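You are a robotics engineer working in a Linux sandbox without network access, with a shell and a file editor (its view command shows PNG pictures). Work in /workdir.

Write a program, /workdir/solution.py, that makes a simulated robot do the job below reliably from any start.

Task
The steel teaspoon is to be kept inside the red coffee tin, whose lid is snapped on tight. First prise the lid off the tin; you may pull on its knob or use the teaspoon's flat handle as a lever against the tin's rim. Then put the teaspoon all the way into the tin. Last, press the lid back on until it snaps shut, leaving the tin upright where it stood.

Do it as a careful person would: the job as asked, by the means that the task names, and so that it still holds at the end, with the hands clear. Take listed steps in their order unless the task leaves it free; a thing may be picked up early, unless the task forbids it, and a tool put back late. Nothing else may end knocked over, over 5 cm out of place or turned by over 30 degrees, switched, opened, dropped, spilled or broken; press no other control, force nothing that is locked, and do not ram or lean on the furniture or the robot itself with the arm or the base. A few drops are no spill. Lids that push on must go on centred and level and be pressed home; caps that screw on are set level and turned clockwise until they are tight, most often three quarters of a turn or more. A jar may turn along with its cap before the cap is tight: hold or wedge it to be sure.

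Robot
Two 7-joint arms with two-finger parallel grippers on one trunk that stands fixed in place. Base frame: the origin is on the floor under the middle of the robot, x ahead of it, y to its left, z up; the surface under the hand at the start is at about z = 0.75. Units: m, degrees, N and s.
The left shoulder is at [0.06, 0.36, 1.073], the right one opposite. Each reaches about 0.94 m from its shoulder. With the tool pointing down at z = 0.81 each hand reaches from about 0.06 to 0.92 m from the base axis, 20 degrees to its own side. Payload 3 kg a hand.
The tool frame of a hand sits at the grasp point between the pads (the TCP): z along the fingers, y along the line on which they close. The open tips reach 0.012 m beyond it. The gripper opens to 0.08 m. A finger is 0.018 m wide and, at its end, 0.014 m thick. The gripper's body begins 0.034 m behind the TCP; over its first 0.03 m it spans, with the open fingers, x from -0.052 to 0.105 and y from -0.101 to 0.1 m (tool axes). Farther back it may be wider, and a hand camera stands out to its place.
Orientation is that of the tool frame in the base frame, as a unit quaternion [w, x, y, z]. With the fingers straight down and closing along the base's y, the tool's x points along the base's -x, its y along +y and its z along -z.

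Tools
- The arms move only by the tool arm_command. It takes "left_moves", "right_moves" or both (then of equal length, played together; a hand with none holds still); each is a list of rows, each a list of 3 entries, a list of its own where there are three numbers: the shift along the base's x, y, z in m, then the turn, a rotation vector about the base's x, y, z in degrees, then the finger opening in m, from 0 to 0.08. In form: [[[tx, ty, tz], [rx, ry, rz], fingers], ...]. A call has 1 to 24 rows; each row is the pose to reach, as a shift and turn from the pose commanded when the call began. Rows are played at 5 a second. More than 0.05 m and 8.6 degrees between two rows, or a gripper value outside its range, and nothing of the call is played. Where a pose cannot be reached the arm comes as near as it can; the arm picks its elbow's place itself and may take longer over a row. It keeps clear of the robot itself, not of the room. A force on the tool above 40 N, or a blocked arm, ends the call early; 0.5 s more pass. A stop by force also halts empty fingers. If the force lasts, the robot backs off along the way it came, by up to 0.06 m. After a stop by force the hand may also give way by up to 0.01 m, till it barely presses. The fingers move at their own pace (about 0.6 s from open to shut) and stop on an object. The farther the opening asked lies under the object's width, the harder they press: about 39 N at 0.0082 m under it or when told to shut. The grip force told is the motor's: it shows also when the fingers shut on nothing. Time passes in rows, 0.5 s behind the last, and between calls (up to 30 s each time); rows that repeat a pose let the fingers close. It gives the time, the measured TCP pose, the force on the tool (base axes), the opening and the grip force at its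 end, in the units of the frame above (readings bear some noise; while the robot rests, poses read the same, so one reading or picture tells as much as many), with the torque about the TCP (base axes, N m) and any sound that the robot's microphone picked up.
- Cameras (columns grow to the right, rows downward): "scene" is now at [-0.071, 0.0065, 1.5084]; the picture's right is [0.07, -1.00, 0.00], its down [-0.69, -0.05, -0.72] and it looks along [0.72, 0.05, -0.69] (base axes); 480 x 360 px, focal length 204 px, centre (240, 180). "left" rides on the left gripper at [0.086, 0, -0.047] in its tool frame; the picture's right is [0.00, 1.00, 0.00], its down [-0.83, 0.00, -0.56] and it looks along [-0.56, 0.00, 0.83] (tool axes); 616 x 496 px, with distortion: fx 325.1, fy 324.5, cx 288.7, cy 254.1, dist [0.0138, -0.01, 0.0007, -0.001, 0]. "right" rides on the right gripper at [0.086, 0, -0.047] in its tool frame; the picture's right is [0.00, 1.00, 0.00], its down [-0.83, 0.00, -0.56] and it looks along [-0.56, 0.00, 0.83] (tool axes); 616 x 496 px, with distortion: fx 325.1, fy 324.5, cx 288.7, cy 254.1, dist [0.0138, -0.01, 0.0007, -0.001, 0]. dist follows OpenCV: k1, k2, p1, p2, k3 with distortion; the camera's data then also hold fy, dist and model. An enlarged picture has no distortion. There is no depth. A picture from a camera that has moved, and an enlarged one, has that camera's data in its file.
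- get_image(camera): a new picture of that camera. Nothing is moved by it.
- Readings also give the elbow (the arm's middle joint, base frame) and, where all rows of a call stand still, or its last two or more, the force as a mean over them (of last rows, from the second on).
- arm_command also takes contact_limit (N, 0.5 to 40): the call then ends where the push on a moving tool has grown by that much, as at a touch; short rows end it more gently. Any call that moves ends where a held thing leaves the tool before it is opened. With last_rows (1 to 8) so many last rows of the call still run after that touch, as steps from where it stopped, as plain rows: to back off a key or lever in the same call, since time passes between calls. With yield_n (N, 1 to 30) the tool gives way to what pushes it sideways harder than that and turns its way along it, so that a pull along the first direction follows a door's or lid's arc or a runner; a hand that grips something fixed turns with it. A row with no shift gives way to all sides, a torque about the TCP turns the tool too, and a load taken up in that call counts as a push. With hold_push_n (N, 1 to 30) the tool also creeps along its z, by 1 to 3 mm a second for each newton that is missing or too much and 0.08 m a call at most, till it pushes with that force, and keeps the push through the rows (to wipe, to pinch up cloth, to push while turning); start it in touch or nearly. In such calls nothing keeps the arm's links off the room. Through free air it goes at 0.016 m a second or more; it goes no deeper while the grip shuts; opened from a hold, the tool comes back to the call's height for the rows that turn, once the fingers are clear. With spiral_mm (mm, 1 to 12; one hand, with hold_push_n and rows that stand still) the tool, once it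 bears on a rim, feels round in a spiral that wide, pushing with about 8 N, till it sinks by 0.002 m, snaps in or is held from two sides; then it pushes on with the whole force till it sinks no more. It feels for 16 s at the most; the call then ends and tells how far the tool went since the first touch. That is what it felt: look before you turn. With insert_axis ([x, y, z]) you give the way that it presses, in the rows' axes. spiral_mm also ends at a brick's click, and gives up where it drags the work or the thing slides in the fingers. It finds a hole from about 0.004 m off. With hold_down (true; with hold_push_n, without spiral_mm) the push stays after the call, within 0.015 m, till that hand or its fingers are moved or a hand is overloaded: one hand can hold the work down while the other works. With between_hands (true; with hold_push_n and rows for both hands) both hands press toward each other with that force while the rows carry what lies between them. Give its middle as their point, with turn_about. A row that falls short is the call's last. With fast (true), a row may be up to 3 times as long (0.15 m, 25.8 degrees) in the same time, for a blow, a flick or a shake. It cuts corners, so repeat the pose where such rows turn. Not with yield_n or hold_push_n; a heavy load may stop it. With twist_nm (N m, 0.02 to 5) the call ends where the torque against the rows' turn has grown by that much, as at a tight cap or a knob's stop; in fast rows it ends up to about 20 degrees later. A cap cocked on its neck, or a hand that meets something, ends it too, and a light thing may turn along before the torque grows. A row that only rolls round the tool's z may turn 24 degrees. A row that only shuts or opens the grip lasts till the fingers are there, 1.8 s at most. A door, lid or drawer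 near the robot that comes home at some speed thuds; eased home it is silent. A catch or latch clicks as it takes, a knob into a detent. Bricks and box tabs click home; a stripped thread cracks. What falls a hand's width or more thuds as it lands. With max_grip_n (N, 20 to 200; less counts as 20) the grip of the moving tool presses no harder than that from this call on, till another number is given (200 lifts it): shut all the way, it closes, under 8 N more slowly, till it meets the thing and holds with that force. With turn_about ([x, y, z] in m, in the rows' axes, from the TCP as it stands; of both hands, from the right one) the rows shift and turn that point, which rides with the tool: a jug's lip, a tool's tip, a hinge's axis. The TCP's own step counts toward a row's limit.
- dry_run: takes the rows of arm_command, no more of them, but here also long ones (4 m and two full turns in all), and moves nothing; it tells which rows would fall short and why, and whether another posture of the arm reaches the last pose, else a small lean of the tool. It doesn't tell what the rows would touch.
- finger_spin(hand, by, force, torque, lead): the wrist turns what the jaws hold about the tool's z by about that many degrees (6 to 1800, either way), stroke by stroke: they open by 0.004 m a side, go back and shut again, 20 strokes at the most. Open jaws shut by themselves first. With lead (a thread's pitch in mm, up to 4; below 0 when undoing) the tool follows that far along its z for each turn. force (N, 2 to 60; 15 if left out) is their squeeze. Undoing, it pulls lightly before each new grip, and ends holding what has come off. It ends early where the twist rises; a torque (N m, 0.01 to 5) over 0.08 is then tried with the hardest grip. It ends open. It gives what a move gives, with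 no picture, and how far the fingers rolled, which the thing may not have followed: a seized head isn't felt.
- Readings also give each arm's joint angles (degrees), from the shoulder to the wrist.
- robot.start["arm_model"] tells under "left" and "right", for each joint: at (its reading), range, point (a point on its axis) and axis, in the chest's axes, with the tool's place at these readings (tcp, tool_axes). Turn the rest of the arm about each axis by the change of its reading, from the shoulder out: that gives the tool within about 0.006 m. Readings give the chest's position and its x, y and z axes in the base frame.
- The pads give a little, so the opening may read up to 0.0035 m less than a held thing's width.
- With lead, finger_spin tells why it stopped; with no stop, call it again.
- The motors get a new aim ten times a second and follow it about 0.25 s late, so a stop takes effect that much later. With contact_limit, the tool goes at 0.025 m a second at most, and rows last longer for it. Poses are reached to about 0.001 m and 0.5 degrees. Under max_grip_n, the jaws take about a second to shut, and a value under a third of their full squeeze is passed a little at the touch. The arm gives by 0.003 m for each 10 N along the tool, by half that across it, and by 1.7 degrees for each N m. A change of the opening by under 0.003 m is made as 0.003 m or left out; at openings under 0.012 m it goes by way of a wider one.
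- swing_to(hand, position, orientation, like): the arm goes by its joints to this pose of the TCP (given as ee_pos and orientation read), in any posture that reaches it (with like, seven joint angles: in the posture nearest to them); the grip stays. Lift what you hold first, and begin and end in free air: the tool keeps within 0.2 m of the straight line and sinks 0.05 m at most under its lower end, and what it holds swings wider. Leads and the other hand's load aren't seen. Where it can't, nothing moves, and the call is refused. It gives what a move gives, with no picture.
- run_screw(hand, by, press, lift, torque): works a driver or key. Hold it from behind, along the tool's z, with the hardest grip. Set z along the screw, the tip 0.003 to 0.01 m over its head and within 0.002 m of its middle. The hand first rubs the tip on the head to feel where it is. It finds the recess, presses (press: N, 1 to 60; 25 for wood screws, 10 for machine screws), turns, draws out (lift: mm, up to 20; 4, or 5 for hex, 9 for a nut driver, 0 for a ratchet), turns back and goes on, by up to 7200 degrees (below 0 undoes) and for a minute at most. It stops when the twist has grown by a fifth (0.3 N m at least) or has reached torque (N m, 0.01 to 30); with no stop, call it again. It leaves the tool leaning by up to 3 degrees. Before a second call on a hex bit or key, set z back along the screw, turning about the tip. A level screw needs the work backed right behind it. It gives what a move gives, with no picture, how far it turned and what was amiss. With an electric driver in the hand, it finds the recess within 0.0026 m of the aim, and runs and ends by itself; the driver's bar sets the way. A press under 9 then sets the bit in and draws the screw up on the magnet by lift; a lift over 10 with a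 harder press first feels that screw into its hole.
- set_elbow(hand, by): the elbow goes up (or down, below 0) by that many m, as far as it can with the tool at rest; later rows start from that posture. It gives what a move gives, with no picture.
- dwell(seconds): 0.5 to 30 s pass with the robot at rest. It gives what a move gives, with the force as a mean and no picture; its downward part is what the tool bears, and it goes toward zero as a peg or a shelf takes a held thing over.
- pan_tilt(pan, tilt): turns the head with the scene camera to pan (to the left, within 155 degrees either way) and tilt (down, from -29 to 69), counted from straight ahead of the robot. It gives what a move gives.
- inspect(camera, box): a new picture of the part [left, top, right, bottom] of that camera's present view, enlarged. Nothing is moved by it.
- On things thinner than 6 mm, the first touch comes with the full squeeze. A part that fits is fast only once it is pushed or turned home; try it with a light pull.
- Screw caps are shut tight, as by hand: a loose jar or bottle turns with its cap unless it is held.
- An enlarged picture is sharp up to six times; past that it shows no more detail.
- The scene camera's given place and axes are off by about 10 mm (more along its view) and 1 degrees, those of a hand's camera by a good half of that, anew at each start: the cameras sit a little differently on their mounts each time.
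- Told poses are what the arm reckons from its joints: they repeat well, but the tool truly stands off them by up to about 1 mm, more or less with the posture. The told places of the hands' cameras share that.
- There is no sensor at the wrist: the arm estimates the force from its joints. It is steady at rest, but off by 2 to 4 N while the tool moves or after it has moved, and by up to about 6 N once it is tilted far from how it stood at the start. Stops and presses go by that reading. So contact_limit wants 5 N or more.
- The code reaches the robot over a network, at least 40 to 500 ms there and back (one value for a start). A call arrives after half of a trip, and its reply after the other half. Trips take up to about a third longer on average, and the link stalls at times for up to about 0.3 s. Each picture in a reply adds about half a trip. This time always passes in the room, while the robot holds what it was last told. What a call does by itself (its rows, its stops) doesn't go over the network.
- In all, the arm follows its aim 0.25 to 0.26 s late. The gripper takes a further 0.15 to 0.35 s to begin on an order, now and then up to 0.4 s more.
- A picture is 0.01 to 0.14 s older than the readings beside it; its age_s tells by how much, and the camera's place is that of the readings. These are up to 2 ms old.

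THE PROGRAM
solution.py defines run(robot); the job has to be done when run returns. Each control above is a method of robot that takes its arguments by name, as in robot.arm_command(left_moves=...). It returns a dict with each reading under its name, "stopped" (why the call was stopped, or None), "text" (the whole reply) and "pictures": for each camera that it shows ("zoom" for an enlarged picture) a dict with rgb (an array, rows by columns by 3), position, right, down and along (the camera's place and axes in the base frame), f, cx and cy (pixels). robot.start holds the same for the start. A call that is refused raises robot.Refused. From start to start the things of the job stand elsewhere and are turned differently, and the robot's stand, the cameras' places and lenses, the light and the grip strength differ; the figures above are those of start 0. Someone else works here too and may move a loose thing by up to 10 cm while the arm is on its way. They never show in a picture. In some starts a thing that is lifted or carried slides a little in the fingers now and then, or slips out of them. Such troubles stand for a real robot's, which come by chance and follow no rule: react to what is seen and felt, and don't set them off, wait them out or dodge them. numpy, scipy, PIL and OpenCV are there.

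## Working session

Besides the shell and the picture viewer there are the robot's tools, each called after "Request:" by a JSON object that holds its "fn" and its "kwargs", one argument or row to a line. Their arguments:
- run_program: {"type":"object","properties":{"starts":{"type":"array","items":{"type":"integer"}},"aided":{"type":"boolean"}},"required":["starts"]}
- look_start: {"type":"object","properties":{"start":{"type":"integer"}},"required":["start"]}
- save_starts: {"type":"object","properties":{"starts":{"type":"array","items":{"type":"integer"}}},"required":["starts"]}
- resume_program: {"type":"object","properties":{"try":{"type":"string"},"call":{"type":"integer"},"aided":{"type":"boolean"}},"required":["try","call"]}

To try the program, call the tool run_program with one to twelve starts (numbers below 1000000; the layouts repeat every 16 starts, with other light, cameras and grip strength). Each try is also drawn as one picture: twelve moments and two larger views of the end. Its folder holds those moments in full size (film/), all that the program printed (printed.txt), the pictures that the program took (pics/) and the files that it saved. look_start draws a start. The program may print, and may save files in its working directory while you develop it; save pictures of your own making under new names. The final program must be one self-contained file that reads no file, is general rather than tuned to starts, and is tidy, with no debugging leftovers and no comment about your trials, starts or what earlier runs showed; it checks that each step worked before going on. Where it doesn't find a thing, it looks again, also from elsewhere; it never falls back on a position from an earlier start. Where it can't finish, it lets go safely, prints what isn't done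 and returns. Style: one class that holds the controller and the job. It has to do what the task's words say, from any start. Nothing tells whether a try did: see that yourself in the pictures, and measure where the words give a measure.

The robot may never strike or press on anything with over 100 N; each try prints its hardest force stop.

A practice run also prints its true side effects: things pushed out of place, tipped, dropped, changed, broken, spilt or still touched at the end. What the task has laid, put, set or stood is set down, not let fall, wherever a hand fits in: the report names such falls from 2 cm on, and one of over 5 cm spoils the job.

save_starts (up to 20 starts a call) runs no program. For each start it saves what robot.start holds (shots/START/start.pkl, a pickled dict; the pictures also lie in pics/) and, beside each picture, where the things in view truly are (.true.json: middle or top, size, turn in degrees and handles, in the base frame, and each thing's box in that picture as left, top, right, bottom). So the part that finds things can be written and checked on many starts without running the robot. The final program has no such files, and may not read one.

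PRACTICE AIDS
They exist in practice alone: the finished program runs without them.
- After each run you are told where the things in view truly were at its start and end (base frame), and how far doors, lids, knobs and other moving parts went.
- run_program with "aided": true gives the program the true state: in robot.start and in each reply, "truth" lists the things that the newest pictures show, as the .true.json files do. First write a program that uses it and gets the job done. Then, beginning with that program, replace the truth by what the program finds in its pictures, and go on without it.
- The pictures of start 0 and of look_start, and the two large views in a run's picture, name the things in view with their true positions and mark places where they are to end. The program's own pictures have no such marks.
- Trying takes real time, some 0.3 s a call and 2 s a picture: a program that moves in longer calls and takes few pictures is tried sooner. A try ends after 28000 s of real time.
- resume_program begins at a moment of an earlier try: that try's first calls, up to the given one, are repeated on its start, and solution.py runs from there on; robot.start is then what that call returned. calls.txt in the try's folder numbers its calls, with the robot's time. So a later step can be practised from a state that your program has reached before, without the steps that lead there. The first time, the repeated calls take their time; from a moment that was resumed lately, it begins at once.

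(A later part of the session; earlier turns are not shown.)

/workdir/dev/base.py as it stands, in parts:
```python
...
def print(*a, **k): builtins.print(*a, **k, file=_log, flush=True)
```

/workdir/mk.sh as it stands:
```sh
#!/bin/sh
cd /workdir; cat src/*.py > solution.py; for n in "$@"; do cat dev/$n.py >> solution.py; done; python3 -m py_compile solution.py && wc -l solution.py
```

```bash
cd /workdir; cat src/e_job.py
```

```text
    # ------------------------------------------------------------------ searching

    def search(self, name, spot, last, hands):
        """Look for a thing where it last was, then all over the table with either hand."""
        lookouts = [(hands[0], last)] * (last is not None)
        lookouts += [(hand, np.array([x, SIDE[hand] * y, TABLE])) for y, hand, x in product((0.07, 0.35), hands, (0.8, 0.5))]
        for hand, target in lookouts:
            spin = self.outward(hand, target)
            distance = np.clip(apart(target, SHOULDER[hand]) - 0.06, 0.38, 0.68)
            self.travel(hand, at_height(SHOULDER[hand] + distance * bearing(spin), TABLE + 0.34), attitude(spin), 0.06)
            found = spot(self.look(hand))
            if found is not None:
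                return found
        found = None if self.tin is None or self.load[RIGHT] else spot(self.look_down_on_tin())
        if found is None:
            raise RuntimeError(f"the {name} is nowhere to be seen")
        return found

    def look_down_on_tin(self):
        """A picture from straight above the tin, the camera turned to the far side."""
        axes = attitude(self.outward(RIGHT, self.tin) + 180, -32)
        place = self.tin + 0.32 * UP - axes @ CAMERA
        while not self.reaches(RIGHT, place, axes) and apart(place, self.tin) < 0.1:
            place -= 0.01 * unit(place - SHOULDER[RIGHT])
        self.travel(RIGHT, place, axes, 0.06, height=CRUISE + 0.02)
        return self.look(RIGHT)

    def find_tin(self):
        self.place_tin(self.search("tin", self.spot_tin, self.tin, (RIGHT, LEFT)))

    def place_tin(self, tin):
        self.tin = tin
        if self.shut:
            self.lid = tin + SEAT * UP, UP

    def find_lid(self):
        if not self.shut:
            on_tin = apart(self.lid[0], self.tin) < 0.1 and self.spot_lid(self.look_down_on_tin())
            self.lid = on_tin or self.search("lid", self.spot_lid, self.lid[0], (RIGHT, LEFT))

    def find_spoon(self):
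        self.spoon = self.search("spoon", self.spot_spoon, self.spoon and self.spoon[0], (LEFT, RIGHT))

    def check_tin(self, shot):
        """Bring the tin's place up to date; returns how far that moved it."""
        tin = self.spot_tin(shot)
        if tin is None:
            raise RuntimeError("the tin is not where it was")
        shift = apart(tin, self.tin)
        self.place_tin(tin)
        return shift

    def check_lid(self, shot):
        """Bring the lid's pose up to date, whether it is on the tin, in a hand or on the table."""
        if self.shut:
            self.check_tin(shot)
        elif holders := self.holders("lid"):
            self.lid = self.fit([shot], self.tin, self.lid, (30, 20, 12, 8, 5, 3, 3, 2), lid_play=0.003, lid_tilt=5)[1]
            self.load[holders[0]].pose = self.in_tool(holders[0], self.lid)
            self.note("held lid", *self.lid, self.likeness(shot, ["lid"], self.tin, self.lid))
        elif lid := self.spot_lid(shot):
            self.lid = lid
        else:
            raise RuntimeError("the lid is not where it was")

    def check_spoon(self, shot):
        whole = shot.tool[0][2] > TABLE + 0.05  # from lower down, part of it is hidden
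        if spoon := whole and self.spot_spoon(shot):
            self.spoon = spoon
        elif not self.spoon_lies_still(shot):
            raise RuntimeError("the spoon is not where it was")

    # ------------------------------------------------------------------ picking up and setting down

    def grasp_cost(self, grasp):
        """A grasp costs more for each one like it that was tried in vain."""
        return grasp.cost + 210 * sum(
            vain.hand == grasp.hand and apart(vain.place, grasp.place) < 0.015
            and np.linalg.norm(turn_between(vain.axes, grasp.axes)) < 40 for vain in self.vain_grasps)

    def best_grasp(self, name, grasps, limit=np.inf):
        """The index of the cheapest grasp that fits and costs less than the limit, or None."""
        costs = [self.grasp_cost(grasp) for grasp in grasps]
        return next((i for i in np.argsort(costs, kind="stable")
                     if costs[i] < limit and self.fits(*grasps[i][:4], name)), None)

    def approach(self, name, grasps, check):
        """Bring open fingers round a thing, looking again over it and at it, in case it has moved.

        grasps() lists the ways to grip the thing as it lies, always in the same order. Returns the hand.
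        """
        for _ in range(6):
            choice = self.best_grasp(name, grasps())
            if choice is None:
                raise RuntimeError(f"no hand gets at the {name}")
            hand, place, axes, opening, way_in, _ = grasp = grasps()[choice]
            self.vain_grasps.append(grasp)
            self.travel(hand, place - 0.075 * way_in, axes, opening)
            check(self.look(hand))
            hand, place, axes, opening, way_in, _ = grasps()[choice]
            if not self.is_near(hand, place - 0.075 * way_in, axes, 0.014, 12):
                continue
            self.move(hand, place - 0.03 * way_in, axes, step=0.015)
            self.move(hand, place, axes, step=0.005, touch=7)
            try:
                check(self.look(hand))
            except RuntimeError:
                self.move(hand, place - 0.075 * way_in, axes, step=0.02)
                raise
            if self.is_near(hand, *grasps()[choice][1:3], 0.005, 10):
                return hand
            self.note("again", self.pose(hand)[0] - place, grasps()[choice].place - place)
            self.move(hand, place - 0.075 * way_in, axes, step=0.02)
        raise RuntimeError(f"the hand did not get round the {name}")

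    def set_down(self, hand):
        """Lower the held thing onto a free part of the table until it touches, and let go."""
        load, axes = self.load[hand], self.pose(hand)[1]
        foot, level = load.footing or load.pose
        axes = turn(turn_vector(axes @ level, UP)) @ axes
        opening = self.width(hand) + 0.02
        if load.name == "spoon":  # it may have swung round in the fingers and hang lower by that sag
            spots, sag = self.free_spots(SPOON_SPOT, 0.13), SPOON_END
        else:
            near = self.tin + [-0.12, -0.2, 0] if hand == RIGHT else SPOON_SPOT - 0.15 * Y
            spots, sag = self.free_spots(near, 0.11), 0.02
        for spot, spin in ((spot, spin) for spot in spots for spin in sorted(range(-150, 181, 30), key=abs)):
            turned = turn(spin * UP) @ axes
            place = spot - turned @ foot
            if self.fits(hand, place, turned, opening):
                break
        else:
            raise RuntimeError(f"there is no room for the {load.name}")
        self.carry(hand, place + sag * UP, turned)
        self.move(hand, place - 0.01 * UP, turned, step=0.003, touch=6)
        self.release(hand, opening)
        self.move(hand, place + 0.07 * UP, turned, step=0.02)

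    # ------------------------------------------------------------------ the tin

    def slide_tin_away(self, point):
        """Slide the tin to a free place, a hand's width farther from this point."""
        spots = self.tin + 0.1 * bearing(heading(self.tin - point) + np.array([0, 30, -30, 60, -60, 90, -90]))
        self.slide_tin(spot for spot in spots if spot[0] > TABLE_EDGE + 0.1 and apart(spot, SHOULDER[RIGHT]) < 0.87
                       and not self.collides(lathe("tin", spot), "tin") and self.is_clear(lathe("tin", spot)[::5]))

    def slide_tin(self, spots):
        """Pinch the open tin by its wall, and slide it to the first of these spots to which the right hand can."""
        for spot, side, lean in product(spots, (1, -1), (0, 8, 16, 24)):
            axes = attitude(self.outward(RIGHT, self.tin), lean)
            wall = side * TIN_RADIUS * axes[:, 1] + (TIN_HEIGHT - 0.006) * UP
            if all(self.fits(RIGHT, foot + wall, axes, 0.024, "tin") for foot in (self.tin, spot)):
                break
        else:
            raise RuntimeError("there is no room to slide the tin")
        self.approach("tin", lambda: [Grasp(RIGHT, self.tin + wall, axes, 0.024, -UP, 0)], self.check_tin)
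        self.set_fingers(RIGHT, 0.0)
        self.note("wall", self.width(RIGHT))
        try:
            self.follow(RIGHT, [(foot + wall + 0.002 * UP, axes) for foot in (self.tin, spot)] + [(spot + wall, axes)], 0.01)
        finally:
            self.set_fingers(RIGHT, 0.024)
        self.tin = spot
        self.find_tin()
        self.note("slid", (self.tin - spot) * 1000)

    # ------------------------------------------------------------------ the lid

    def knob_grasps(self):
        origin, axis = self.lid
        place = origin + KNOB_GRIP * axis
        axis = UP if axis[2] > 0.995 else axis
        least = self.lean_to_reach(RIGHT, self.tin + (SEAT + KNOB_GRIP) * UP)
        grasps = []
        for hand, spin, lean in product((RIGHT, LEFT), range(-165, 181, 15), (least, 0, 10, 20, 30, 40)):
            axes = turn(turn_vector(UP, axis)) @ attitude(self.outward(hand, place) + spin, lean)
            slant = angle_between(axes[:, 2], -UP)
            cost = slant + abs(spin) / 10 + 100 * (lean < least) + 200 * (hand == LEFT) if slant < 56 else np.inf
            grasps.append(Grasp(hand, place, axes, 0.05, -axis if axis[2] > 0.7 else axes[:, 2], cost))
        return grasps

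    def rim_grasps(self):
        origin, axis = self.lid
        grasps = []
        for hand, spin, side in product((RIGHT, LEFT), range(-165, 181, 15), (1, -1)):
            axes = turn(turn_vector(-UP, axis)) @ attitude(self.outward(hand, origin) + spin)
            place = origin + 0.001 * axis + side * (LID_RADIUS - 0.001) * axes[:, 1]
            cost = abs(spin) / 10 + 200 * (hand == LEFT) - 500 * (place[2] - origin[2])
            grasps.append(Grasp(hand, place, axes, 0.024, axis, cost))
        return grasps

    def take_lid(self):
        """Pick the lid up by its knob, off the tin or off the table. Returns the hand that has it."""
        if self.lid[1][2] < -0.3:
            self.turn_lid_over()
        hand = self.approach("lid", self.knob_grasps, self.check_lid)
        if self.tin_home is None:
            self.tin_home = self.tin
        self.grip(hand, "lid", 0.014, 0.026)
        place = self.pose(hand)[0]
        self.move(hand, place + 0.035 * UP, step=0.007)
        shot = self.look(hand)
        if self.shut:  # no pop was heard
            raised, standing = (self.likeness(shot, ["tin"], self.tin + lift * UP, self.lid) for lift in (0.035, 0))
            if raised > standing:
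                self.move(hand, place - 0.003 * UP, step=0.003, touch=7)
                self.release(hand, 0.05)
                raise RuntimeError("the tin came up with its lid")
            self.shut = False
        self.check_lid(shot)
        return hand

    def turn_lid_over(self):
        """Pinch a lid that lies on its back by the rim, pass its knob to the other hand and set it down."""
        giver = self.approach("lid", self.rim_grasps, self.check_lid)
        taker = OTHER[giver]
        self.grip(giver, "lid", EMPTY, 0.01, foot=at_height(self.lid[0], TABLE))
        facing = {hand: attitude(-90 * side, 78) for hand, side in SIDE.items()}
        self.travel(giver, LID_PASS - facing[giver] @ self.load[giver].pose[0], facing[giver])

        def grasps():
            return [Grasp(taker, self.lid[0] + KNOB_GRIP * self.lid[1], facing[taker], 0.05, -self.lid[1], 0)]

        self.approach("lid", grasps, self.check_lid)
        self.grip(taker, "lid", 0.014, 0.026)
        self.release(giver, 0.02)
        self.move(giver, self.pose(giver)[0] - 0.06 * facing[giver][:, 2], step=0.015)
        self.set_down(taker)
        self.check_lid(self.look(taker))

    def seat_lid(self):
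        """Centre the lid that the right hand holds over the tin, level it and press it down."""
        def pose_over_tin(height):
            axes = turn(turn_vector(self.lid[1], UP)) @ self.pose(RIGHT)[1]
            axes = turn((self.outward(RIGHT, self.tin) - self.posture(RIGHT, self.tin, axes)[1]) * UP) @ axes
            return self.tin + height * UP - axes @ self.load[RIGHT].pose[0], axes

        if not self.reaches(RIGHT, *pose_over_tin(TIN_HEIGHT + 0.025)):
            raise RuntimeError("the lid has to be gripped anew to reach the tin")
        self.travel(RIGHT, *pose_over_tin(TIN_HEIGHT + 0.025), height=CRUISE - 0.025)
        for _ in range(8):
            shot = self.look(RIGHT)
            self.check_lid(shot)
            self.check_tin(shot)
            origin, axis = self.lid
            self.note("seat", (origin - self.tin) * 1000, np.degrees(axis))
            if apart(origin, self.tin) > 0.003 or angle_between(axis, UP) > 2 or origin[2] > TABLE + TIN_HEIGHT + 0.016:
                self.move(RIGHT, *pose_over_tin(TIN_HEIGHT + 0.012), step=0.01)
                continue
            self.move(RIGHT, *pose_over_tin(TIN_HEIGHT + 0.005), step=0.005)
            self.move(RIGHT, *pose_over_tin(SEAT - 0.008), step=0.003, touch=12)
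            self.note("pressed", (self.lid[0] - self.tin) * 1000, self.shut)
            if self.shut or self.lid[0][2] < TABLE + SEAT + 0.004:
                self.release(RIGHT, 0.05)
                return
            self.move(RIGHT, self.pose(RIGHT)[0] + 0.014 * UP, step=0.005)
        raise RuntimeError("the lid does not go on")

    def press_lid(self, force):
        """Press on the knob with the shut fingertips."""
        knob = self.tin + (SEAT + KNOB_TOP) * UP
        axes = attitude(self.outward(RIGHT, knob), self.lean_to_reach(RIGHT, knob))
        place = knob - 0.012 * axes[:, 2]
        self.move(RIGHT, self.pose(RIGHT)[0] + 0.035 * UP, step=0.015)
        self.move(RIGHT, place + 0.012 * UP, axes, step=0.015)
        self.set_fingers(RIGHT, 0.0)
        self.move(RIGHT, place - 0.014 * UP, axes, step=0.003, touch=force)
        self.note("press", (self.pose(RIGHT)[0] - place) * 1000, self.shut)
        self.move(RIGHT, place + 0.02 * UP, axes, step=0.01)

    # ------------------------------------------------------------------ the spoon

    def spoon_grasps(self):
        """Cheapest are the grasps from which the left hand can pass the spoon on; the others only move it."""
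        middle, bowl = self.spoon
        skews = 0, 10, -10, 20, -20, 35, -35, 55, -55
        slants = (0, 0), (7, 0), (14, 0), (21, 0), (0, 16), (0, -17), (0, -33)  # outward, and away from the camera
        grasps = []
        for hand, flip, skew, (lean, pitch) in product(SIDE, (0, 180), skews, slants):
            axes = attitude(heading(bowl) + 180 + flip + skew, pitch)
            axes = turn(lean * bearing(self.outward(hand, middle) - 90)) @ axes
            for along, opening in (0, 0.03), (-0.03, 0.03), (-0.057, 0.03), (0.047, 0.046):
                opening += 0.0005 * abs(skew)
                tips = on_fingers(FINGERTIP, opening).reshape(-1, 3) @ axes.T
                place = at_height(middle + along * bowl - 0.005 * axes[:, 2], TABLE + 0.0012 - tips[:, 2].min())
                cost = abs(skew) + 1.5 * lean + abs(pitch) + 200 * abs(along)
                cost += 200 * (hand == RIGHT or any((flip, along, pitch)) or lean > 15 or abs(skew) > 40)
                pads_meet = place[2] - TABLE + (FINGERTIP * [1, 0, 1] @ axes[2]).min()
                if pads_meet > np.interp(along, SPOON[:, 0], SPOON[:, 2]) or self.would_knock(place, axes):
                    cost = np.inf
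                grasps.append(Grasp(hand, place, axes, opening, -UP, cost))
        return grasps

    def would_knock(self, place, axes):
        """Whether fingers that shut in this pose would swing the spoon against the tin or the lid."""
        middle, bowl = self.spoon
        straight = bearing(heading(bowl - (bowl @ axes[:, 1]) * axes[:, 1]))
        swung = place + ((middle - place) @ bowl) * straight, straight
        return straight @ bowl < 0.992 and self.collides(spoon_points(swung), margin=0.016)

    def free_spoon(self):
        """Find the spoon, sliding the tin aside if that may hide it, or keeps both hands from it."""
        try:
            self.find_spoon()
        except RuntimeError:
            if apart(self.tin, self.tin_home) < 0.03:
                self.slide_tin_away(self.tin + X)
            raise
        if apart(self.spoon[0], self.tin) < 0.16 and self.best_grasp("spoon", self.spoon_grasps(), 400) is None:
            self.slide_tin_away(min(spoon_points(self.spoon), key=lambda point: apart(point, self.tin)))
            self.find_spoon()

    def take_spoon(self):
        """Pick the spoon up with the left hand, first moving it elsewhere if it lies awkwardly."""
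        for _ in range(3):
            self.free_spoon()
            hand = self.approach("spoon", self.spoon_grasps, self.check_spoon)
            self.grip(hand, "spoon", EMPTY, self.width(hand) - 0.01, foot=self.spoon[0])
            middle, bowl = np.array(self.load[hand].pose) * [1, 0, 1]  # the fingers centre and straighten it
            self.load[hand].pose = middle, unit(bowl)
            self.spoon_lifted = True
            self.move(hand, self.pose(hand)[0] + 0.015 * UP, step=0.008)
            if hand == LEFT and unit(bowl)[0] > 0.965 and abs(middle @ bowl) < 0.015:
                return
            self.set_down(hand)
        raise RuntimeError("the spoon cannot be gripped well")

    def pass_spoon(self):
        """Give the spoon's handle from the left hand to the right."""
        middle, bowl = self.load[LEFT].pose
        face = np.cross(Y, bowl)
        handle = middle - (SPOON_END - HANDLE_GRIP) * bowl + 0.003 * face
        giver = attitude(-90, 45 - np.degrees(np.arcsin(bowl[2])))
        ahead = giver @ unit(bowl + 0.1 * face)
        taker = np.column_stack([-X, np.cross(X, ahead), ahead])
        for spot, height in product(islice(self.free_spots(SPOON_SPOT, 0.1), 60), (0.1, 0.13, 0.22)):
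            place = spot + height * UP
            stations = place + giver @ handle - np.outer([0, 0.06], ahead)
            if self.fits(LEFT, place, giver, 0.04) and all(self.fits(RIGHT, at, taker, 0.05) for at in stations):
                break
        else:
            raise RuntimeError("there is no room to pass the spoon")
        self.note("pass", place)
        self.carry(LEFT, place, giver)
        grasp = self.pose(LEFT)[0] + self.pose(LEFT)[1] @ handle
        self.travel(RIGHT, grasp - 0.06 * ahead, taker, 0.05)
        try:
            self.move(RIGHT, grasp, taker, step=0.015)
            self.grip(RIGHT, "spoon", EMPTY, 0.012, foot=grasp + SPOON_REACH * ahead)
        except RuntimeError:
            self.move(RIGHT, grasp - 0.06 * ahead, step=0.02)
            raise
        self.release(LEFT, 0.04)
        self.move(LEFT, place - 0.08 * giver[:, 2] + 0.02 * Y, step=0.02)
        self.rest(LEFT)

    def lower_spoon(self):
        """Lower the spoon into the tin, bowl first and leaning, and let go once it stands on the bottom."""
        spin = self.outward(RIGHT, self.tin)
        axes = attitude(spin, 20)

        def tip_at(height, ahead=0.0):
            return self.tin + height * UP + ahead * bearing(spin) - SPOON_REACH * axes[:, 2]

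        for _ in range(4):
            above = tip_at(TIN_HEIGHT + 0.035)
            self.travel(RIGHT, above, axes, height=above[2])
            if self.check_tin(self.look(RIGHT)) > 0.012:
                continue
            if not self.move(RIGHT, tip_at(TIN_HEIGHT - 0.02), axes, step=0.01, touch=7):
                self.move(RIGHT, tip_at(0.02, 0.027), axes, step=0.01, touch=7)
            if self.pose(RIGHT)[0][2] < tip_at(0.025)[2]:
                self.move(RIGHT, tip_at(-0.004, 0.027), axes, step=0.002, touch=5)
                self.note("let go", self.pose(RIGHT)[0] - tip_at(0, 0.027))
                if self.let_spoon_go():
                    return
        raise RuntimeError("the spoon does not go into the tin")

    def let_spoon_go(self):
        """Open, and push on a little to strip off a handle that clings to a pad. Tells whether it stayed behind."""
        load, (place, axes) = self.load[RIGHT], self.pose(RIGHT)
        self.release(RIGHT, 0.016)
        self.move(RIGHT, place + 0.009 * axes[:, 2], step=0.002, touch=15)
        self.move(RIGHT, place + 0.04 * UP, step=0.01)
        self.set_fingers(RIGHT, 0.0)
        if self.width(RIGHT) > EMPTY:
            self.note("CLINGS")
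            self.load[RIGHT] = load
        return not self.load[RIGHT]

    # ------------------------------------------------------------------ the job

    def prepare(self):
        for hand, first in self.first_shots.items():
            self.rest(hand)
            shots = [first, self.photograph(hand)]
            self.calibrate(shots)
            for shot in shots:
                self.survey(shot)
        self.spoon = self.spot_spoon(self.first_shots[LEFT])

    def open_tin(self):
        """See to it that the lid lies clear of the tin's mouth and of the spoon."""
        self.find_tin()
        self.find_lid()
        near_spoon = self.spoon and apart(self.lid[0], self.spoon[0]) < 0.17
        if near_spoon or apart(self.lid[0], self.tin) < 0.08:
            hand = self.take_lid()
            self.set_down(hand)
            self.check_lid(self.look(hand))

    def stow_spoon(self):
        if self.load[RIGHT]:
            self.find_tin()
        else:
            self.open_tin()
            if self.spoon_lifted and self.spoon_shows_in_tin(self.look_down_on_tin()):
                return
            self.take_spoon()
            self.pass_spoon()
        self.lower_spoon()
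        if not self.spoon_shows_in_tin(self.look_down_on_tin()):
            raise RuntimeError("the spoon does not show in the tin")

    def close_tin(self):
        self.find_tin()
        if self.shut:
            return
        self.find_lid()
        if apart(self.tin, self.tin_home) > 0.02:
            self.slide_tin([self.tin_home])
        if self.take_lid() == LEFT:
            raise RuntimeError("the lid has to be laid nearer to the right hand")
        self.seat_lid()
        self.press_lid(15)
        if not self.shut:
            self.press_lid(28)
        if not self.shut:
            raise RuntimeError("the lid did not snap shut")
        self.find_tin()

    def withdraw(self, keep_spoon=False):
        """Set down what is held and take both hands out of the way; a passed spoon may be kept."""
        for hand in sorted(SIDE, key=lambda hand: bool(self.load[hand])):
            load = self.load[hand]
            if load and not (keep_spoon and load.name == "spoon" and load.pose[1][2] > 0.9):
                self.set_down(hand)
            self.rest(hand)

    def let_go(self):
        """Where nothing else works, lower what is held straight down until it touches, and open."""
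        for hand in filter(self.load.get, SIDE):
            self.move(hand, at_height(self.pose(hand)[0], TABLE), step=0.005, touch=6)
            self.release(hand, 0.05)
            self.rest(hand)

    def persist(self, step, tries=10):
        """Do a step, withdrawing and beginning it again after each mishap. Returns whether it got done."""
        for attempt in range(tries):
            try:
                if attempt:
                    self.withdraw(keep_spoon=True)
                step()
                return True
            except (RuntimeError, self.robot.Refused) as trouble:
                print(f"Mishap: {trouble}.")
        return False

    def run(self):
        stowed = self.persist(self.prepare) and self.persist(self.stow_spoon)
        closed = stowed and self.persist(self.close_tin)
        if not self.persist(self.withdraw):
            self.persist(self.let_go, tries=1)
        if closed:
            print("The spoon is in the shut tin.")
        elif stowed:
            print("Not done: the spoon is in the tin, but the lid is not pressed shut.")
        else:
            print(f"Not done: the spoon is not in the tin, and the lid is {'on' if self.shut else 'off'}.")



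def run(robot):
    TinJob(robot).run()
```

```bash
cd /workdir; cat dev/log.sh; cat runs/034_start40/printed.txt | tail -60; echo ------; grep -n "passed its limit" runs/034_start43/log.txt | head; cat runs/034_start43/printed.txt | tail -40
```

```text
#!/bin/sh
# log.sh RUN FROM-PATTERN [lines]
sed -n "/$2/,\$p" /workdir/runs/$1/log.txt | sed -E 's/tin\[[^]]*\]\/-?[0-9]+\/0 //; s/the force on the tool changed.*/touch/; s/; the commanded.*//; s/array//g' | cut -c1-190 | head -${3:-100}
Mishap: no hand gets at the lid.
Mishap: no hand gets at the lid.
Mishap: no hand gets at the lid.
offset 0.007 closed True [0.795, -0.126, 0.817] [0.795, -0.126, 0.893]
offset 0.033 closed True [0.795, -0.126, 0.817] [0.795, -0.126, 0.893]
offset 0.066 closed True [0.796, -0.126, 0.817] [0.796, -0.126, 0.893]
t=408 calls=232 shots=60 cpu=17
------
36:              . #32 stopped in row 1 (right hand): the force on the tool passed its limit at 40 N (the readings are from after the stop); the commanded pose is now the me
offset 0.014 closed True [0.696, -0.052, 0.817] [0.696, -0.052, 0.893]
Mishap: the lid slipped out of the left hand.
offset 0.041 closed True [0.697, -0.052, 0.817] [0.697, -0.052, 0.893]
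Mishap: the lid slipped out of the left hand.
offset 0.074 closed True [0.698, -0.051, 0.817] [0.698, -0.051, 0.892]
t=534 calls=286 shots=68 cpu=19
```

```bash
cd /workdir; cat dev/wrap.py; cat dev/askew.py; cat dev/beside.py; cat dev/ed.py
```

```text
# ---- development wrapper
import builtins, pickle, traceback, time as _time
np.set_printoptions(precision=4, suppress=True, linewidth=170)
_log = open('log.txt', 'w')
def _say(*a): builtins.print(*a, file=_log, flush=True)
class Dev(TinJob):
    def __init__(s, robot):
        s.truth = {}; s.n = 0; s.calls = 0; s.depth = 0; s.take(robot.start); super().__init__(robot)
    def take(s, rep):
        t = rep.get('truth')
        if t:
            if isinstance(t, dict): t = t.get('things', t)
            if isinstance(t, dict): t = [o for v in t.values() for o in (v['things'] if isinstance(v, dict) else v)]
            for o in t: s.truth[o['name']] = o
    def note(s, *w): _say('   ' * s.depth + '  .', *[np.round(x, 4) if isinstance(x, (float, np.floating)) else x for x in w])
    def call(s, tool, **kw):
        s.calls += 1
        try: rep = super().call(tool, **kw)
        except RuntimeError:
            s.note(f'#{s.calls}', s.reading.get('stopped')); raise
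        s.take(rep)
        extra = [l for l in rep['text'].split('\n') if l.startswith(('heard', 'stopped')) and 'None' not in l or 'out of reach' in l]
        if extra: s.note(f'#{s.calls}', ' | '.join(extra)[:150])
        return rep
    def develop(s, hand, pic):
        sh = super().develop(hand, pic); s.n += 1
        cv2.imwrite(f's{s.n:03d}.png', pic['rgb'][..., ::-1])
        pickle.dump(dict(cam=hand, pic={k: v for k, v in pic.items() if k != 'rgb'}, read={k: v for k, v in s.reading.items() if k not in ('pictures', 'arm_model')}, truth=dict(s.truth),
                         state={k: getattr(s, k) for k in ('mount', 'table_colour', 'tin', 'lid', 'spoon', 'shut')}), open(f's{s.n:03d}.pkl', 'wb'))
        T = ' '.join(f"{n[-3:]}{o['centre']}/{o['yaw']:.0f}/{o['tilt']}" for n, o in s.truth.items() if n in ('red coffee tin', 'coffee tin lid', 'teaspoon'))
        s.note(f'shot {s.n} {hand} #{s.calls}', s.pose(hand)[0], T)
        return sh
def _trace(name):
    def f(s, *a, **k):
        _say('   ' * s.depth + f"{name} t={s.reading['clock']:.0f} #{s.calls}", *[x for x in a if isinstance(x, (str, float, int))]); s.depth += 1
        try: return getattr(TinJob, name)(s, *a, **k)
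        except RuntimeError as e:
            if not getattr(e, 'told', 0): e.told = 1; s.note('!!!', e, *[(h, s.pose(h)[0], s.width(h)) for h in SIDE])
            raise
        finally:
            s.depth -= 1
            if name == 'grip': s.note('width', s.width(a[0]))
    setattr(Dev, name, f)
for _n in 'prepare open_tin stow_spoon close_tin withdraw search approach set_down take_lid turn_lid_over seat_lid press_lid take_spoon slide_tin let_go pass_spoon lower_spoon grip'.split(): _trace(_n)
def run(robot):
    job = Dev(robot); t = _time.process_time()
    try: job.run()
    except SystemExit: pass
    except Exception: builtins.print(traceback.format_exc()); _say(traceback.format_exc())
    builtins.print(f"t={job.reading['clock']:.0f} calls={job.calls} shots={job.n} cpu={_time.process_time() - t:.0f}")
# stage: the lid falls on or beside the tin; closing goes on from there. No spoon.
def _run(s):
    s.persist(s.prepare)
    rng = np.random.default_rng(int(s.reading['clock'] * 1000))
    for offset in (rng.uniform(0.003, 0.02), rng.uniform(0.02, 0.045), rng.uniform(0.045, 0.08)):
        def stage():
            s.find_tin(); s.find_lid(); s.take_lid()
            place, axes = s.pose(RIGHT)
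            s.move(RIGHT, at_height(s.tin + offset * bearing(rng.uniform(110, 300)), 0.955), step=0.02)
            s.release(RIGHT, 0.05); s.note('STAGED', offset); s.rest(RIGHT)
        if not s.persist(stage): break
        ok = s.persist(s.close_tin, 6)
        builtins.print(f'offset {offset:.3f} closed {ok}', s.truth['red coffee tin']['centre'], s.truth['coffee tin lid']['centre'])
        if not ok: break
    s.persist(s.withdraw)
Dev.run = _run
# stage: the spoon lands right beside the tin, then the job goes on
_take = Dev.take_spoon
def _take2(s):
    _take(s)
    if getattr(s, 'staged', 0): return
    rng = np.random.default_rng(int(s.reading['clock'] * 1000))
    for _ in range(200):
        a = rng.uniform(20, 250); axes = attitude(a + rng.choice([90, -90]) + rng.uniform(-20, 20))
        place = s.tin + 0.076 * bearing(a) + 0.124 * UP
        if s.reaches(LEFT, place, axes) and s.reaches(LEFT, at_height(place, CRUISE), axes): break
    else: return
    s.travel(LEFT, place, axes); s.staged = 1; s.release(LEFT, 0.03); s.note('STAGED')
    raise RuntimeError('staged drop')
Dev.take_spoon = _take2
import re
A, B, C, D, E = ['/workdir/src/' + n for n in ('a_head.py', 'b_move.py', 'c_vision.py', 'd_find.py', 'e_job.py')]
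def sub(f, a, b):
    t = open(f).read(); assert t.count(a) == 1, (f, a, t.count(a)); open(f, 'w').write(t.replace(a, b))
def swap(f, name, new):
    t = open(f).read(); t2, n = re.subn(r'    def ' + name + r'\(self.*?\n\n(?=    def |    @|    # ---|\ndef |\Z)', lambda m: new + '\n' * bool(new), t, count=1, flags=re.S)
    assert n == 1, name; open(f, 'w').write(t2)
```

```bash
cd /workdir; dev/log.sh 034_start40 STAGED 50; echo; echo -----; sed -n 20,50p runs/034_start43/log.txt | cut -c1-250
```

```text
  . STAGED 0.0066
close_tin t=26 #18
   search t=26 #18 tin
        . shot 9 right #20 [ 0.7066 -0.1556  1.0914] oon[0.759, 0.201, 0.757]/-53/0 lid[0.787, -0.117, 0.901]/174/13
        . tin still [ 0.797  -0.1262  0.75  ] 0.8799
     . shot 10 right #24 [ 0.7518 -0.1409  0.9855] oon[0.759, 0.201, 0.757]/-53/0 lid[0.787, -0.117, 0.901]/174/13
     . lid (([ 0.7892, -0.1214,  0.8784]), ([-0.1461,  0.1513,  0.9776])) 0.9176
   take_lid t=38 #24
      approach t=38 #24 lid
           . shot 11 right #27 [ 0.7718 -0.1035  0.9934] oon[0.759, 0.201, 0.757]/-53/0 lid[0.787, -0.117, 0.901]/174/13
           . lid (([ 0.7913, -0.1198,  0.879 ]), ([-0.1645,  0.1639,  0.9727])) 0.9634
           . shot 12 right #30 [ 0.7837 -0.1121  0.9206] oon[0.759, 0.201, 0.757]/-53/0 lid[0.787, -0.117, 0.901]/174/13
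           . lid (([ 0.9837, -0.1962,  0.7857]), ([-0.0144, -0.6777,  0.7352])) 0.956
           . again [-0.0006  0.0008  0.0003] [ 0.1988 -0.1122 -0.1034]
           . !!! no hand gets at the lid ('left', ([0.4799, 0.36  , 1.1229]), 0.04) ('right', ([ 0.7716, -0.1007,  0.9922]), 0.0497)
withdraw t=52 #31
close_tin t=56 #32
   search t=56 #32 tin
        . shot 13 right #34 [ 0.7084 -0.1549  1.0899] oon[0.759, 0.201, 0.757]/-53/0 lid[0.787, -0.117, 0.901]/174/13
        . tin [ 0.7973 -0.1266  0.75  ] 0.7263
   search t=58 #34 lid
        . shot 14 right #36 [ 0.7286 -0.2408  1.0901] oon[0.759, 0.201, 0.757]/-53/0 lid[0.787, -0.117, 0.901]/174/13
        . lid (([ 0.8844, -0.0265,  0.7852]), ([0.4267, 0.5622, 0.7084])) 0.6973
   take_lid t=61 #36
      approach t=61 #36 lid
           . !!! no hand gets at the lid ('left', ([0.4799, 0.3603, 1.1229]), 0.04) ('right', ([ 0.7286, -0.2408,  1.0901]), 0.0598)
withdraw t=61 #36
close_tin t=64 #37
   search t=64 #37 tin
        . shot 15 right #39 [ 0.7089 -0.1554  1.0912] oon[0.759, 0.201, 0.757]/-53/0 lid[0.787, -0.117, 0.901]/174/13
        . tin [ 0.7975 -0.1261  0.75  ] 0.7936
   search t=66 #39 lid
        . shot 16 right #41 [ 0.6903 -0.1056  1.0894] oon[0.759, 0.201, 0.757]/-53/0 lid[0.787, -0.117, 0.901]/174/13
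        . lid (([ 0.8641, -0.0824,  0.7946]), ([0.504 , 0.8606, 0.074 ])) 0.6285
   take_lid t=69 #41
      approach t=69 #41 lid
           . !!! no hand gets at the lid ('left', ([0.4803, 0.36  , 1.1226]), 0.04) ('right', ([ 0.6903, -0.1056,  1.0894]), 0.0598)
withdraw t=69 #41
close_tin t=72 #42
   search t=72 #42 tin
        . shot 17 right #44 [ 0.7092 -0.1539  1.0904] oon[0.759, 0.201, 0.757]/-53/0 lid[0.787, -0.117, 0.901]/174/13
        . tin [ 0.7973 -0.126   0.75  ] 0.7791
     . shot 18 right #48 [ 0.7511 -0.1403  0.9847] oon[0.759, 0.201, 0.757]/-53/0 lid[0.787, -0.117, 0.901]/174/13
     . lid (([ 0.7891, -0.1216,  0.8783]), ([-0.144 ,  0.1519,  0.9779])) 0.9187
   take_lid t=82 #48
      approach t=82 #48 lid
           . shot 19 right #50 [ 0.7719 -0.1042  0.9926] oon[0.759, 0.201, 0.757]/-53/0 lid[0.787, -0.117, 0.901]/174/13
           . lid (([ 0.7892, -0.1209,  0.8788]), ([-0.1582,  0.1593,  0.9745])) 0.9526
           . shot 20 right #53 [ 0.7819 -0.1147  0.9193] oon[0.759, 0.201, 0.757]/-53/0 lid[0.787, -0.117, 0.901]/174/13
           . lid (([ 0.7889, -0.1209,  0.8791]), ([-0.155 ,  0.1542,  0.9758])) 0.9043

-----
     . held lid [ 0.6979 -0.0521  0.9064] [0.0182 0.0063 0.9998] 0.9568
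  . STAGED 0.0143
close_tin t=26 #18
   search t=26 #18 tin
        . shot 9 right #20 [ 0.6437 -0.0782  1.09  ] tin[0.696, -0.052, 0.817]/-152/0 oon[0.489, 0.047, 0.757]/123/13 lid[0.532, 0.045, 0.773]/-101/149
        . tin still [ 0.697  -0.0523  0.75  ] 0.9122
     . shot 10 right #24 [ 0.6537 -0.0722  0.9848] tin[0.696, -0.052, 0.817]/-152/0 oon[0.489, 0.047, 0.757]/123/13 lid[0.532, 0.045, 0.773]/-101/149
     . lid (array([0.532 , 0.0548, 0.7932]), array([ 0.0322, -0.5484, -0.8356])) 0.9518
   take_lid t=37 #24
      turn_lid_over t=37 #24
         approach t=37 #24 lid
              . shot 11 right #28 [0.5531 0.0552 0.8828] tin[0.696, -0.052, 0.817]/-152/0 oon[0.489, 0.047, 0.757]/123/13 lid[0.532, 0.045, 0.773]/-101/149
              . lid (array([0.5319, 0.0561, 0.789 ]), array([ 0.0486, -0.5046, -0.862 ])) 0.7035
              . shot 12 right #31 [0.5555 0.0149 0.8129] tin[0.696, -0.052, 0.817]/-152/0 oon[0.489, 0.047, 0.757]/123/13 lid[0.533, 0.044, 0.773]/-99/150
              . lid (array([0.5332, 0.0556, 0.7917]), array([ 0.0061, -0.4998, -0.8661])) 0.8257
         grip t=52 #31 right lid 0.0006 0.01
              . #32 stopped in row 1 (right hand): the force on the tool passed its limit at 40 N (the readings are from after the stop); the commanded pose is now the me
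           . width 0.0019
         approach t=62 #35 lid
              . shot 13 left #38 [0.5589 0.1139 1.0229] tin[0.696, -0.052, 0.817]/-152/0 oon[0.489, 0.047, 0.757]/123/13 lid[0.559, 0.022, 1.045]/-9/102
              . held lid [ 0.559  -0.0007  1.051 ] [-0.0016  0.9779 -0.2093] 0.909
              . shot 14 left #41 [0.5584 0.0417 1.0415] tin[0.696, -0.052, 0.817]/-152/0 oon[0.489, 0.047, 0.757]/123/13 lid[0.559, 0.022, 1.045]/-9/102
              . held lid [ 0.5588 -0.0003  1.0502] [ 0.0044  0.9784 -0.2066] 0.9045
         grip t=72 #41 left lid 0.014 0.026
           . width 0.0192
         set_down t=79 #44 left
              . #48 stopped in row 10 (left hand): the force on the tool changed by as much as was asked; the commanded pose now lies on the row's line, as far along as t
           . shot 15 left #51 [ 0.5397 -0.1006  0.863 ] tin[0.696, -0.052, 0.817]/-152/0 oon[0.489, 0.047, 0.757]/123/13 lid[0.54, -0.1, 0.772]/34/0
           . lid (array([ 0.5403, -0.0979,  0.7497]), array([0.0008, 0.0013, 1.    ])) 0.9604
      approach t=95 #51 lid
           . shot 16 right #56 [ 0.5393 -0.0976  0.8669] tin[0.696, -0.052, 0.817]/-152/0 oon[0.489, 0.047, 0.757]/123/13 lid[0.54, -0.1, 0.772]/34/0
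```

```bash
cd /workdir; cp -r src src_v4; ./mk.sh wrap
```

```text
1291 solution.py
```

Request:
{"fn": "run_program", "kwargs": {
  "starts": [49,50,51,52,53,54,56,57,58,75,76,77],
  "aided": true
}}

```text
start 49: the program ran to its end; ended at 202 s after 112 calls; force stops 0; side effects: none; picture: runs/035_start49/film.png
truly, at the start (base frame, m): red coffee tin middle [0.849, -0.125, 0.817], turned -160.0 degrees; teaspoon middle [0.579, -0.048, 0.757], turned 84.0 degrees
truly, at the end (base frame, m): red coffee tin middle [0.849, -0.125, 0.817], turned -160.0 degrees; teaspoon middle [0.841, -0.135, 0.817], turned 52.0 degrees
truly, parts that move: gas knob turns from 0 (shut) to 120 (open) degrees: 0 at the start, 0 to 0 on the way, 0 at the end; igniter button slides from 0 (shut) to 4 (open) mm: -0 at the start, -0 to -0 on the way, -0 at the end
Mishap: the spoon slipped out of the left hand.
The spoon is in the shut tin.
t=202 calls=112 shots=28 cpu=9

start 50: the program ran to its end; ended at 166 s after 104 calls; force stops 0; side effects: none; picture: runs/035_start50/film.png
truly, at the start (base frame, m): red coffee tin middle [0.77, -0.003, 0.817], turned 33.0 degrees; teaspoon middle [0.559, 0.118, 0.757], turned 122.0 degrees
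truly, at the end (base frame, m): red coffee tin middle [0.77, -0.003, 0.817], turned 33.0 degrees; teaspoon middle [0.761, -0.006, 0.814], turned 35.0 degrees
truly, parts that move: gas knob turns from 0 (shut) to 120 (open) degrees: 0 at the start, 0 to 0 on the way, 0 at the end
The spoon is in the shut tin.
t=166 calls=104 shots=25 cpu=8

start 51: the program ran to its end; ended at 146 s after 89 calls; force stops 0; side effects: none; picture: runs/035_start51/film.png
truly, at the start (base frame, m): red coffee tin middle [0.687, -0.034, 0.817], turned 179.0 degrees; teaspoon middle [0.638, 0.092, 0.757], turned -22.0 degrees; coffee tin lid middle [0.687, -0.034, 0.893], turned 179.0 degrees
truly, at the end (base frame, m): red coffee tin middle [0.687, -0.034, 0.817], turned 179.0 degrees; teaspoon middle [0.687, -0.034, 0.807], turned 38.0 degrees
truly, parts that move: gas knob turns from 0 (shut) to 120 (open) degrees: 0 at the start, 0 to 0 on the way, 0 at the end
The spoon is in the shut tin.
t=146 calls=89 shots=22 cpu=7

start 52: the program ran to its end; ended at 159 s after 88 calls; force stops 0; side effects: none; picture: runs/035_start52/film.png
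truly, at the start (base frame, m): red coffee tin middle [0.776, -0.119, 0.817], turned 176.0 degrees; teaspoon middle [0.591, 0.087, 0.757], turned 78.0 degrees; coffee tin lid middle [0.776, -0.119, 0.893], turned 176.0 degrees
truly, at the end (base frame, m): red coffee tin middle [0.776, -0.119, 0.817], turned 176.0 degrees; teaspoon middle [0.766, -0.123, 0.816], turned 21.0 degrees; coffee tin lid middle [0.776, -0.119, 0.893], turned -168.0 degrees
truly, parts that move: gas knob turns from 0 (shut) to 120 (open) degrees: 0 at the start, 0 to 0 on the way, 0 at the end; igniter button slides from 0 (shut) to 4 (open) mm: -0 at the start, -0 to -0 on the way, -0 at the end
The spoon is in the shut tin.
t=159 calls=88 shots=22 cpu=7

start 53: the program ran to its end; ended at 188 s after 105 calls; force stops 0; side effects: none; picture: runs/035_start53/film.png
truly, at the start (base frame, m): red coffee tin middle [0.857, -0.034, 0.817], turned -65.0 degrees; teaspoon middle [0.558, 0.044, 0.757], turned -100.0 degrees; coffee tin lid middle [0.857, -0.034, 0.893], turned -65.0 degrees
truly, at the end (base frame, m): red coffee tin middle [0.857, -0.034, 0.817], turned -65.0 degrees; teaspoon middle [0.851, -0.042, 0.815], turned 39.0 degrees
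truly, parts that move: gas knob turns from 0 (shut) to 120 (open) degrees: 0 at the start, 0 to 0 on the way, 0 at the end; igniter button slides from 0 (shut) to 4 (open) mm: -0 at the start, -0 to -0 on the way, -0 at the end
Mishap: the spoon is not where it was.
The spoon is in the shut tin.
t=187 calls=105 shots=27 cpu=8

start 54: the program ran to its end; ended at 162 s after 87 calls; force stops 0; side effects: none; picture: runs/035_start54/film.png
truly, at the start (base frame, m): red coffee tin middle [0.821, -0.022, 0.817], turned 67.0 degrees; teaspoon middle [0.544, 0.136, 0.757], turned 51.0 degrees; coffee tin lid middle [0.821, -0.022, 0.893], turned 67.0 degrees
truly, at the end (base frame, m): red coffee tin middle [0.821, -0.022, 0.817], turned 67.0 degrees; teaspoon middle [0.814, -0.028, 0.814], turned 37.0 degrees
truly, parts that move: gas knob turns from 0 (shut) to 120 (open) degrees: 0 at the start, 0 to 0 on the way, 0 at the end; igniter button slides from 0 (shut) to 4 (open) mm: -0 at the start, -0 to -0 on the way, -0 at the end
The spoon is in the shut tin.
t=162 calls=87 shots=22 cpu=7

start 56: the program ran to its end; ended at 164 s after 89 calls; force stops 0; side effects: none; picture: runs/035_start56/film.png
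truly, at the start (base frame, m): red coffee tin middle [0.795, -0.126, 0.817], turned 171.0 degrees; teaspoon middle [0.759, 0.201, 0.757], turned -53.0 degrees; coffee tin lid middle [0.795, -0.126, 0.893], turned 171.0 degrees
truly, at the end (base frame, m): red coffee tin middle [0.795, -0.126, 0.817], turned 171.0 degrees; teaspoon middle [0.789, -0.128, 0.809], turned 18.0 degrees
truly, parts that move: gas knob turns from 0 (shut) to 120 (open) degrees: 0 at the start, 0 to 0 on the way, 0 at the end; igniter button slides from 0 (shut) to 4 (open) mm: -0 at the start, -0 to -0 on the way, -0 at the end
The spoon is in the shut tin.
t=164 calls=89 shots=22 cpu=7

start 57: the program ran to its end; ended at 367 s after 200 calls; force stops 0; side effects: none; picture: runs/035_start57/film.png
truly, at the start (base frame, m): red coffee tin middle [0.84, -0.155, 0.817], turned -179.0 degrees; teaspoon middle [0.625, 0.001, 0.757], turned -134.0 degrees; coffee tin lid middle [0.84, -0.155, 0.893], turned -179.0 degrees
truly, at the end (base frame, m): red coffee tin middle [0.84, -0.155, 0.817], turned -179.0 degrees; teaspoon middle [0.829, -0.153, 0.815], turned 35.0 degrees
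truly, parts that move: gas knob turns from 0 (shut) to 120 (open) degrees: 0 at the start, 0 to 0 on the way, 0 at the end; igniter button slides from 0 (shut) to 4 (open) mm: -0 at the start, -0 to -0 on the way, -0 at the end
Mishap: the lid slipped out of the right hand.
Mishap: the spoon slipped out of the left hand.
Mishap: the spoon slipped out of the left hand.
Mishap: the spoon is not where it was.
Mishap: the spoon slipped out of the right hand.
The spoon is in the shut tin.
t=367 calls=200 shots=50 cpu=18

start 58: the program ran to its end; ended at 243 s after 137 calls; force stops 0; side effects: none; picture: runs/035_start58/film.png
truly, at the start (base frame, m): red coffee tin middle [0.819, -0.147, 0.817], turned 33.0 degrees; teaspoon middle [0.56, 0.041, 0.757], turned -43.0 degrees; coffee tin lid middle [0.819, -0.147, 0.893], turned 33.0 degrees
truly, at the end (base frame, m): red coffee tin middle [0.819, -0.147, 0.817], turned 33.0 degrees; teaspoon middle [0.812, -0.153, 0.814], turned 26.0 degrees
truly, parts that move: gas knob turns from 0 (shut) to 120 (open) degrees: 0 at the start, 0 to 0 on the way, 0 at the end; igniter button slides from 0 (shut) to 4 (open) mm: -0 at the start, -0 to -0 on the way, -0 at the end
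Mishap: the spoon slipped out of the left hand.
Mishap: the spoon slipped out of the left hand.
The spoon is in the shut tin.
t=243 calls=137 shots=34 cpu=11

start 75: the program ran to its end; ended at 154 s after 88 calls; force stops 0; side effects: none; picture: runs/035_start75/film.png
truly, at the start (base frame, m): red coffee tin middle [0.697, -0.052, 0.817], turned -151.0 degrees; teaspoon middle [0.508, 0.042, 0.757], turned 123.0 degrees; coffee tin lid middle [0.697, -0.052, 0.893], turned -151.0 degrees
truly, at the end (base frame, m): red coffee tin middle [0.697, -0.052, 0.817], turned -151.0 degrees; teaspoon middle [0.696, -0.051, 0.807], turned 49.0 degrees; coffee tin lid middle [0.697, -0.052, 0.893], turned -137.0 degrees
truly, parts that move: gas knob turns from 0 (shut) to 120 (open) degrees: 0 at the start, 0 to 0 on the way, 0 at the end; igniter button slides from 0 (shut) to 4 (open) mm: -0 at the start, -0 to -0 on the way, -0 at the end
The spoon is in the shut tin.
t=154 calls=88 shots=22 cpu=7

start 76: the program ran to its end; ended at 167 s after 89 calls; force stops 0; side effects: none; picture: runs/035_start76/film.png
truly, at the start (base frame, m): red coffee tin middle [0.634, -0.173, 0.817], turned 24.0 degrees; teaspoon middle [0.559, 0.148, 0.757], turned -34.0 degrees; coffee tin lid middle [0.634, -0.173, 0.893], turned 24.0 degrees
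truly, at the end (base frame, m): red coffee tin middle [0.634, -0.173, 0.817], turned 24.0 degrees; teaspoon middle [0.634, -0.171, 0.806], turned 26.0 degrees; coffee tin lid middle [0.634, -0.173, 0.892], turned 14.0 degrees
truly, parts that move: gas knob turns from 0 (shut) to 120 (open) degrees: 0 at the start, 0 to 0 on the way, 0 at the end; igniter button slides from 0 (shut) to 4 (open) mm: -0 at the start, -0 to -0 on the way, -0 at the end
The spoon is in the shut tin.
t=166 calls=89 shots=22 cpu=6

start 77: the program ran to its end; ended at 188 s after 105 calls; force stops 0; side effects: none; picture: runs/035_start77/film.png
truly, at the start (base frame, m): red coffee tin middle [0.755, -0.028, 0.817], turned 74.0 degrees; teaspoon middle [0.633, 0.073, 0.757], turned -91.0 degrees; coffee tin lid middle [0.755, -0.028, 0.893], turned 74.0 degrees; mug middle [0.8, 0.35, 0.797], turned -160.0 degrees
truly, at the end (base frame, m): red coffee tin middle [0.755, -0.028, 0.817], turned 74.0 degrees; teaspoon middle [0.741, -0.033, 0.817], turned 22.0 degrees
truly, parts that move: gas knob turns from 0 (shut) to 120 (open) degrees: 0 at the start, 0 to 0 on the way, 0 at the end; igniter button slides from 0 (shut) to 4 (open) mm: -0 at the start, -0 to -0 on the way, -0 at the end
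Mishap: the spoon is not where it was.
The spoon is in the shut tin.
t=188 calls=105 shots=27 cpu=9
```

```bash
cd /workdir; python3 - <<'E'
import re,glob,numpy as np
for f in sorted(glob.glob('runs/*/log.txt')):
    t=open(f).read()
    P=[eval(m) for m in re.findall(r'tin(\[[^\]]*\])/',t)]
    if len(P)<2: continue
    P=np.array(P); d=np.linalg.norm(P[:,:2]-P[0,:2],axis=1)
    if d.max()>0.008: print(f, d.max().round(3), 'slide' if 'slide_tin' in t else '')
print(len(glob.glob('runs/*/log.txt')))
E
```

```text
runs/030_start45/log.txt 0.145 
runs/031_start39/log.txt 0.036 
runs/031_start43/log.txt 0.015 
runs/031_start45/log.txt 0.012 
runs/031_start46/log.txt 0.016 
runs/032_start39/log.txt 0.106 slide
runs/032_start43/log.txt 0.107 slide
runs/032_start45/log.txt 0.008 
runs/032_start46/log.txt 0.012 
runs/032_start47/log.txt 0.106 slide
runs/033_start45/log.txt 0.011 
runs/033_start55/log.txt 0.107 slide
runs/033_start59/log.txt 0.108 slide
runs/033_start60/log.txt 0.012 
runs/033_start61/log.txt 0.009 
runs/033_start62/log.txt 0.011 
runs/033_start63/log.txt 0.106 slide
runs/033_start71/log.txt 0.11 slide
94
```

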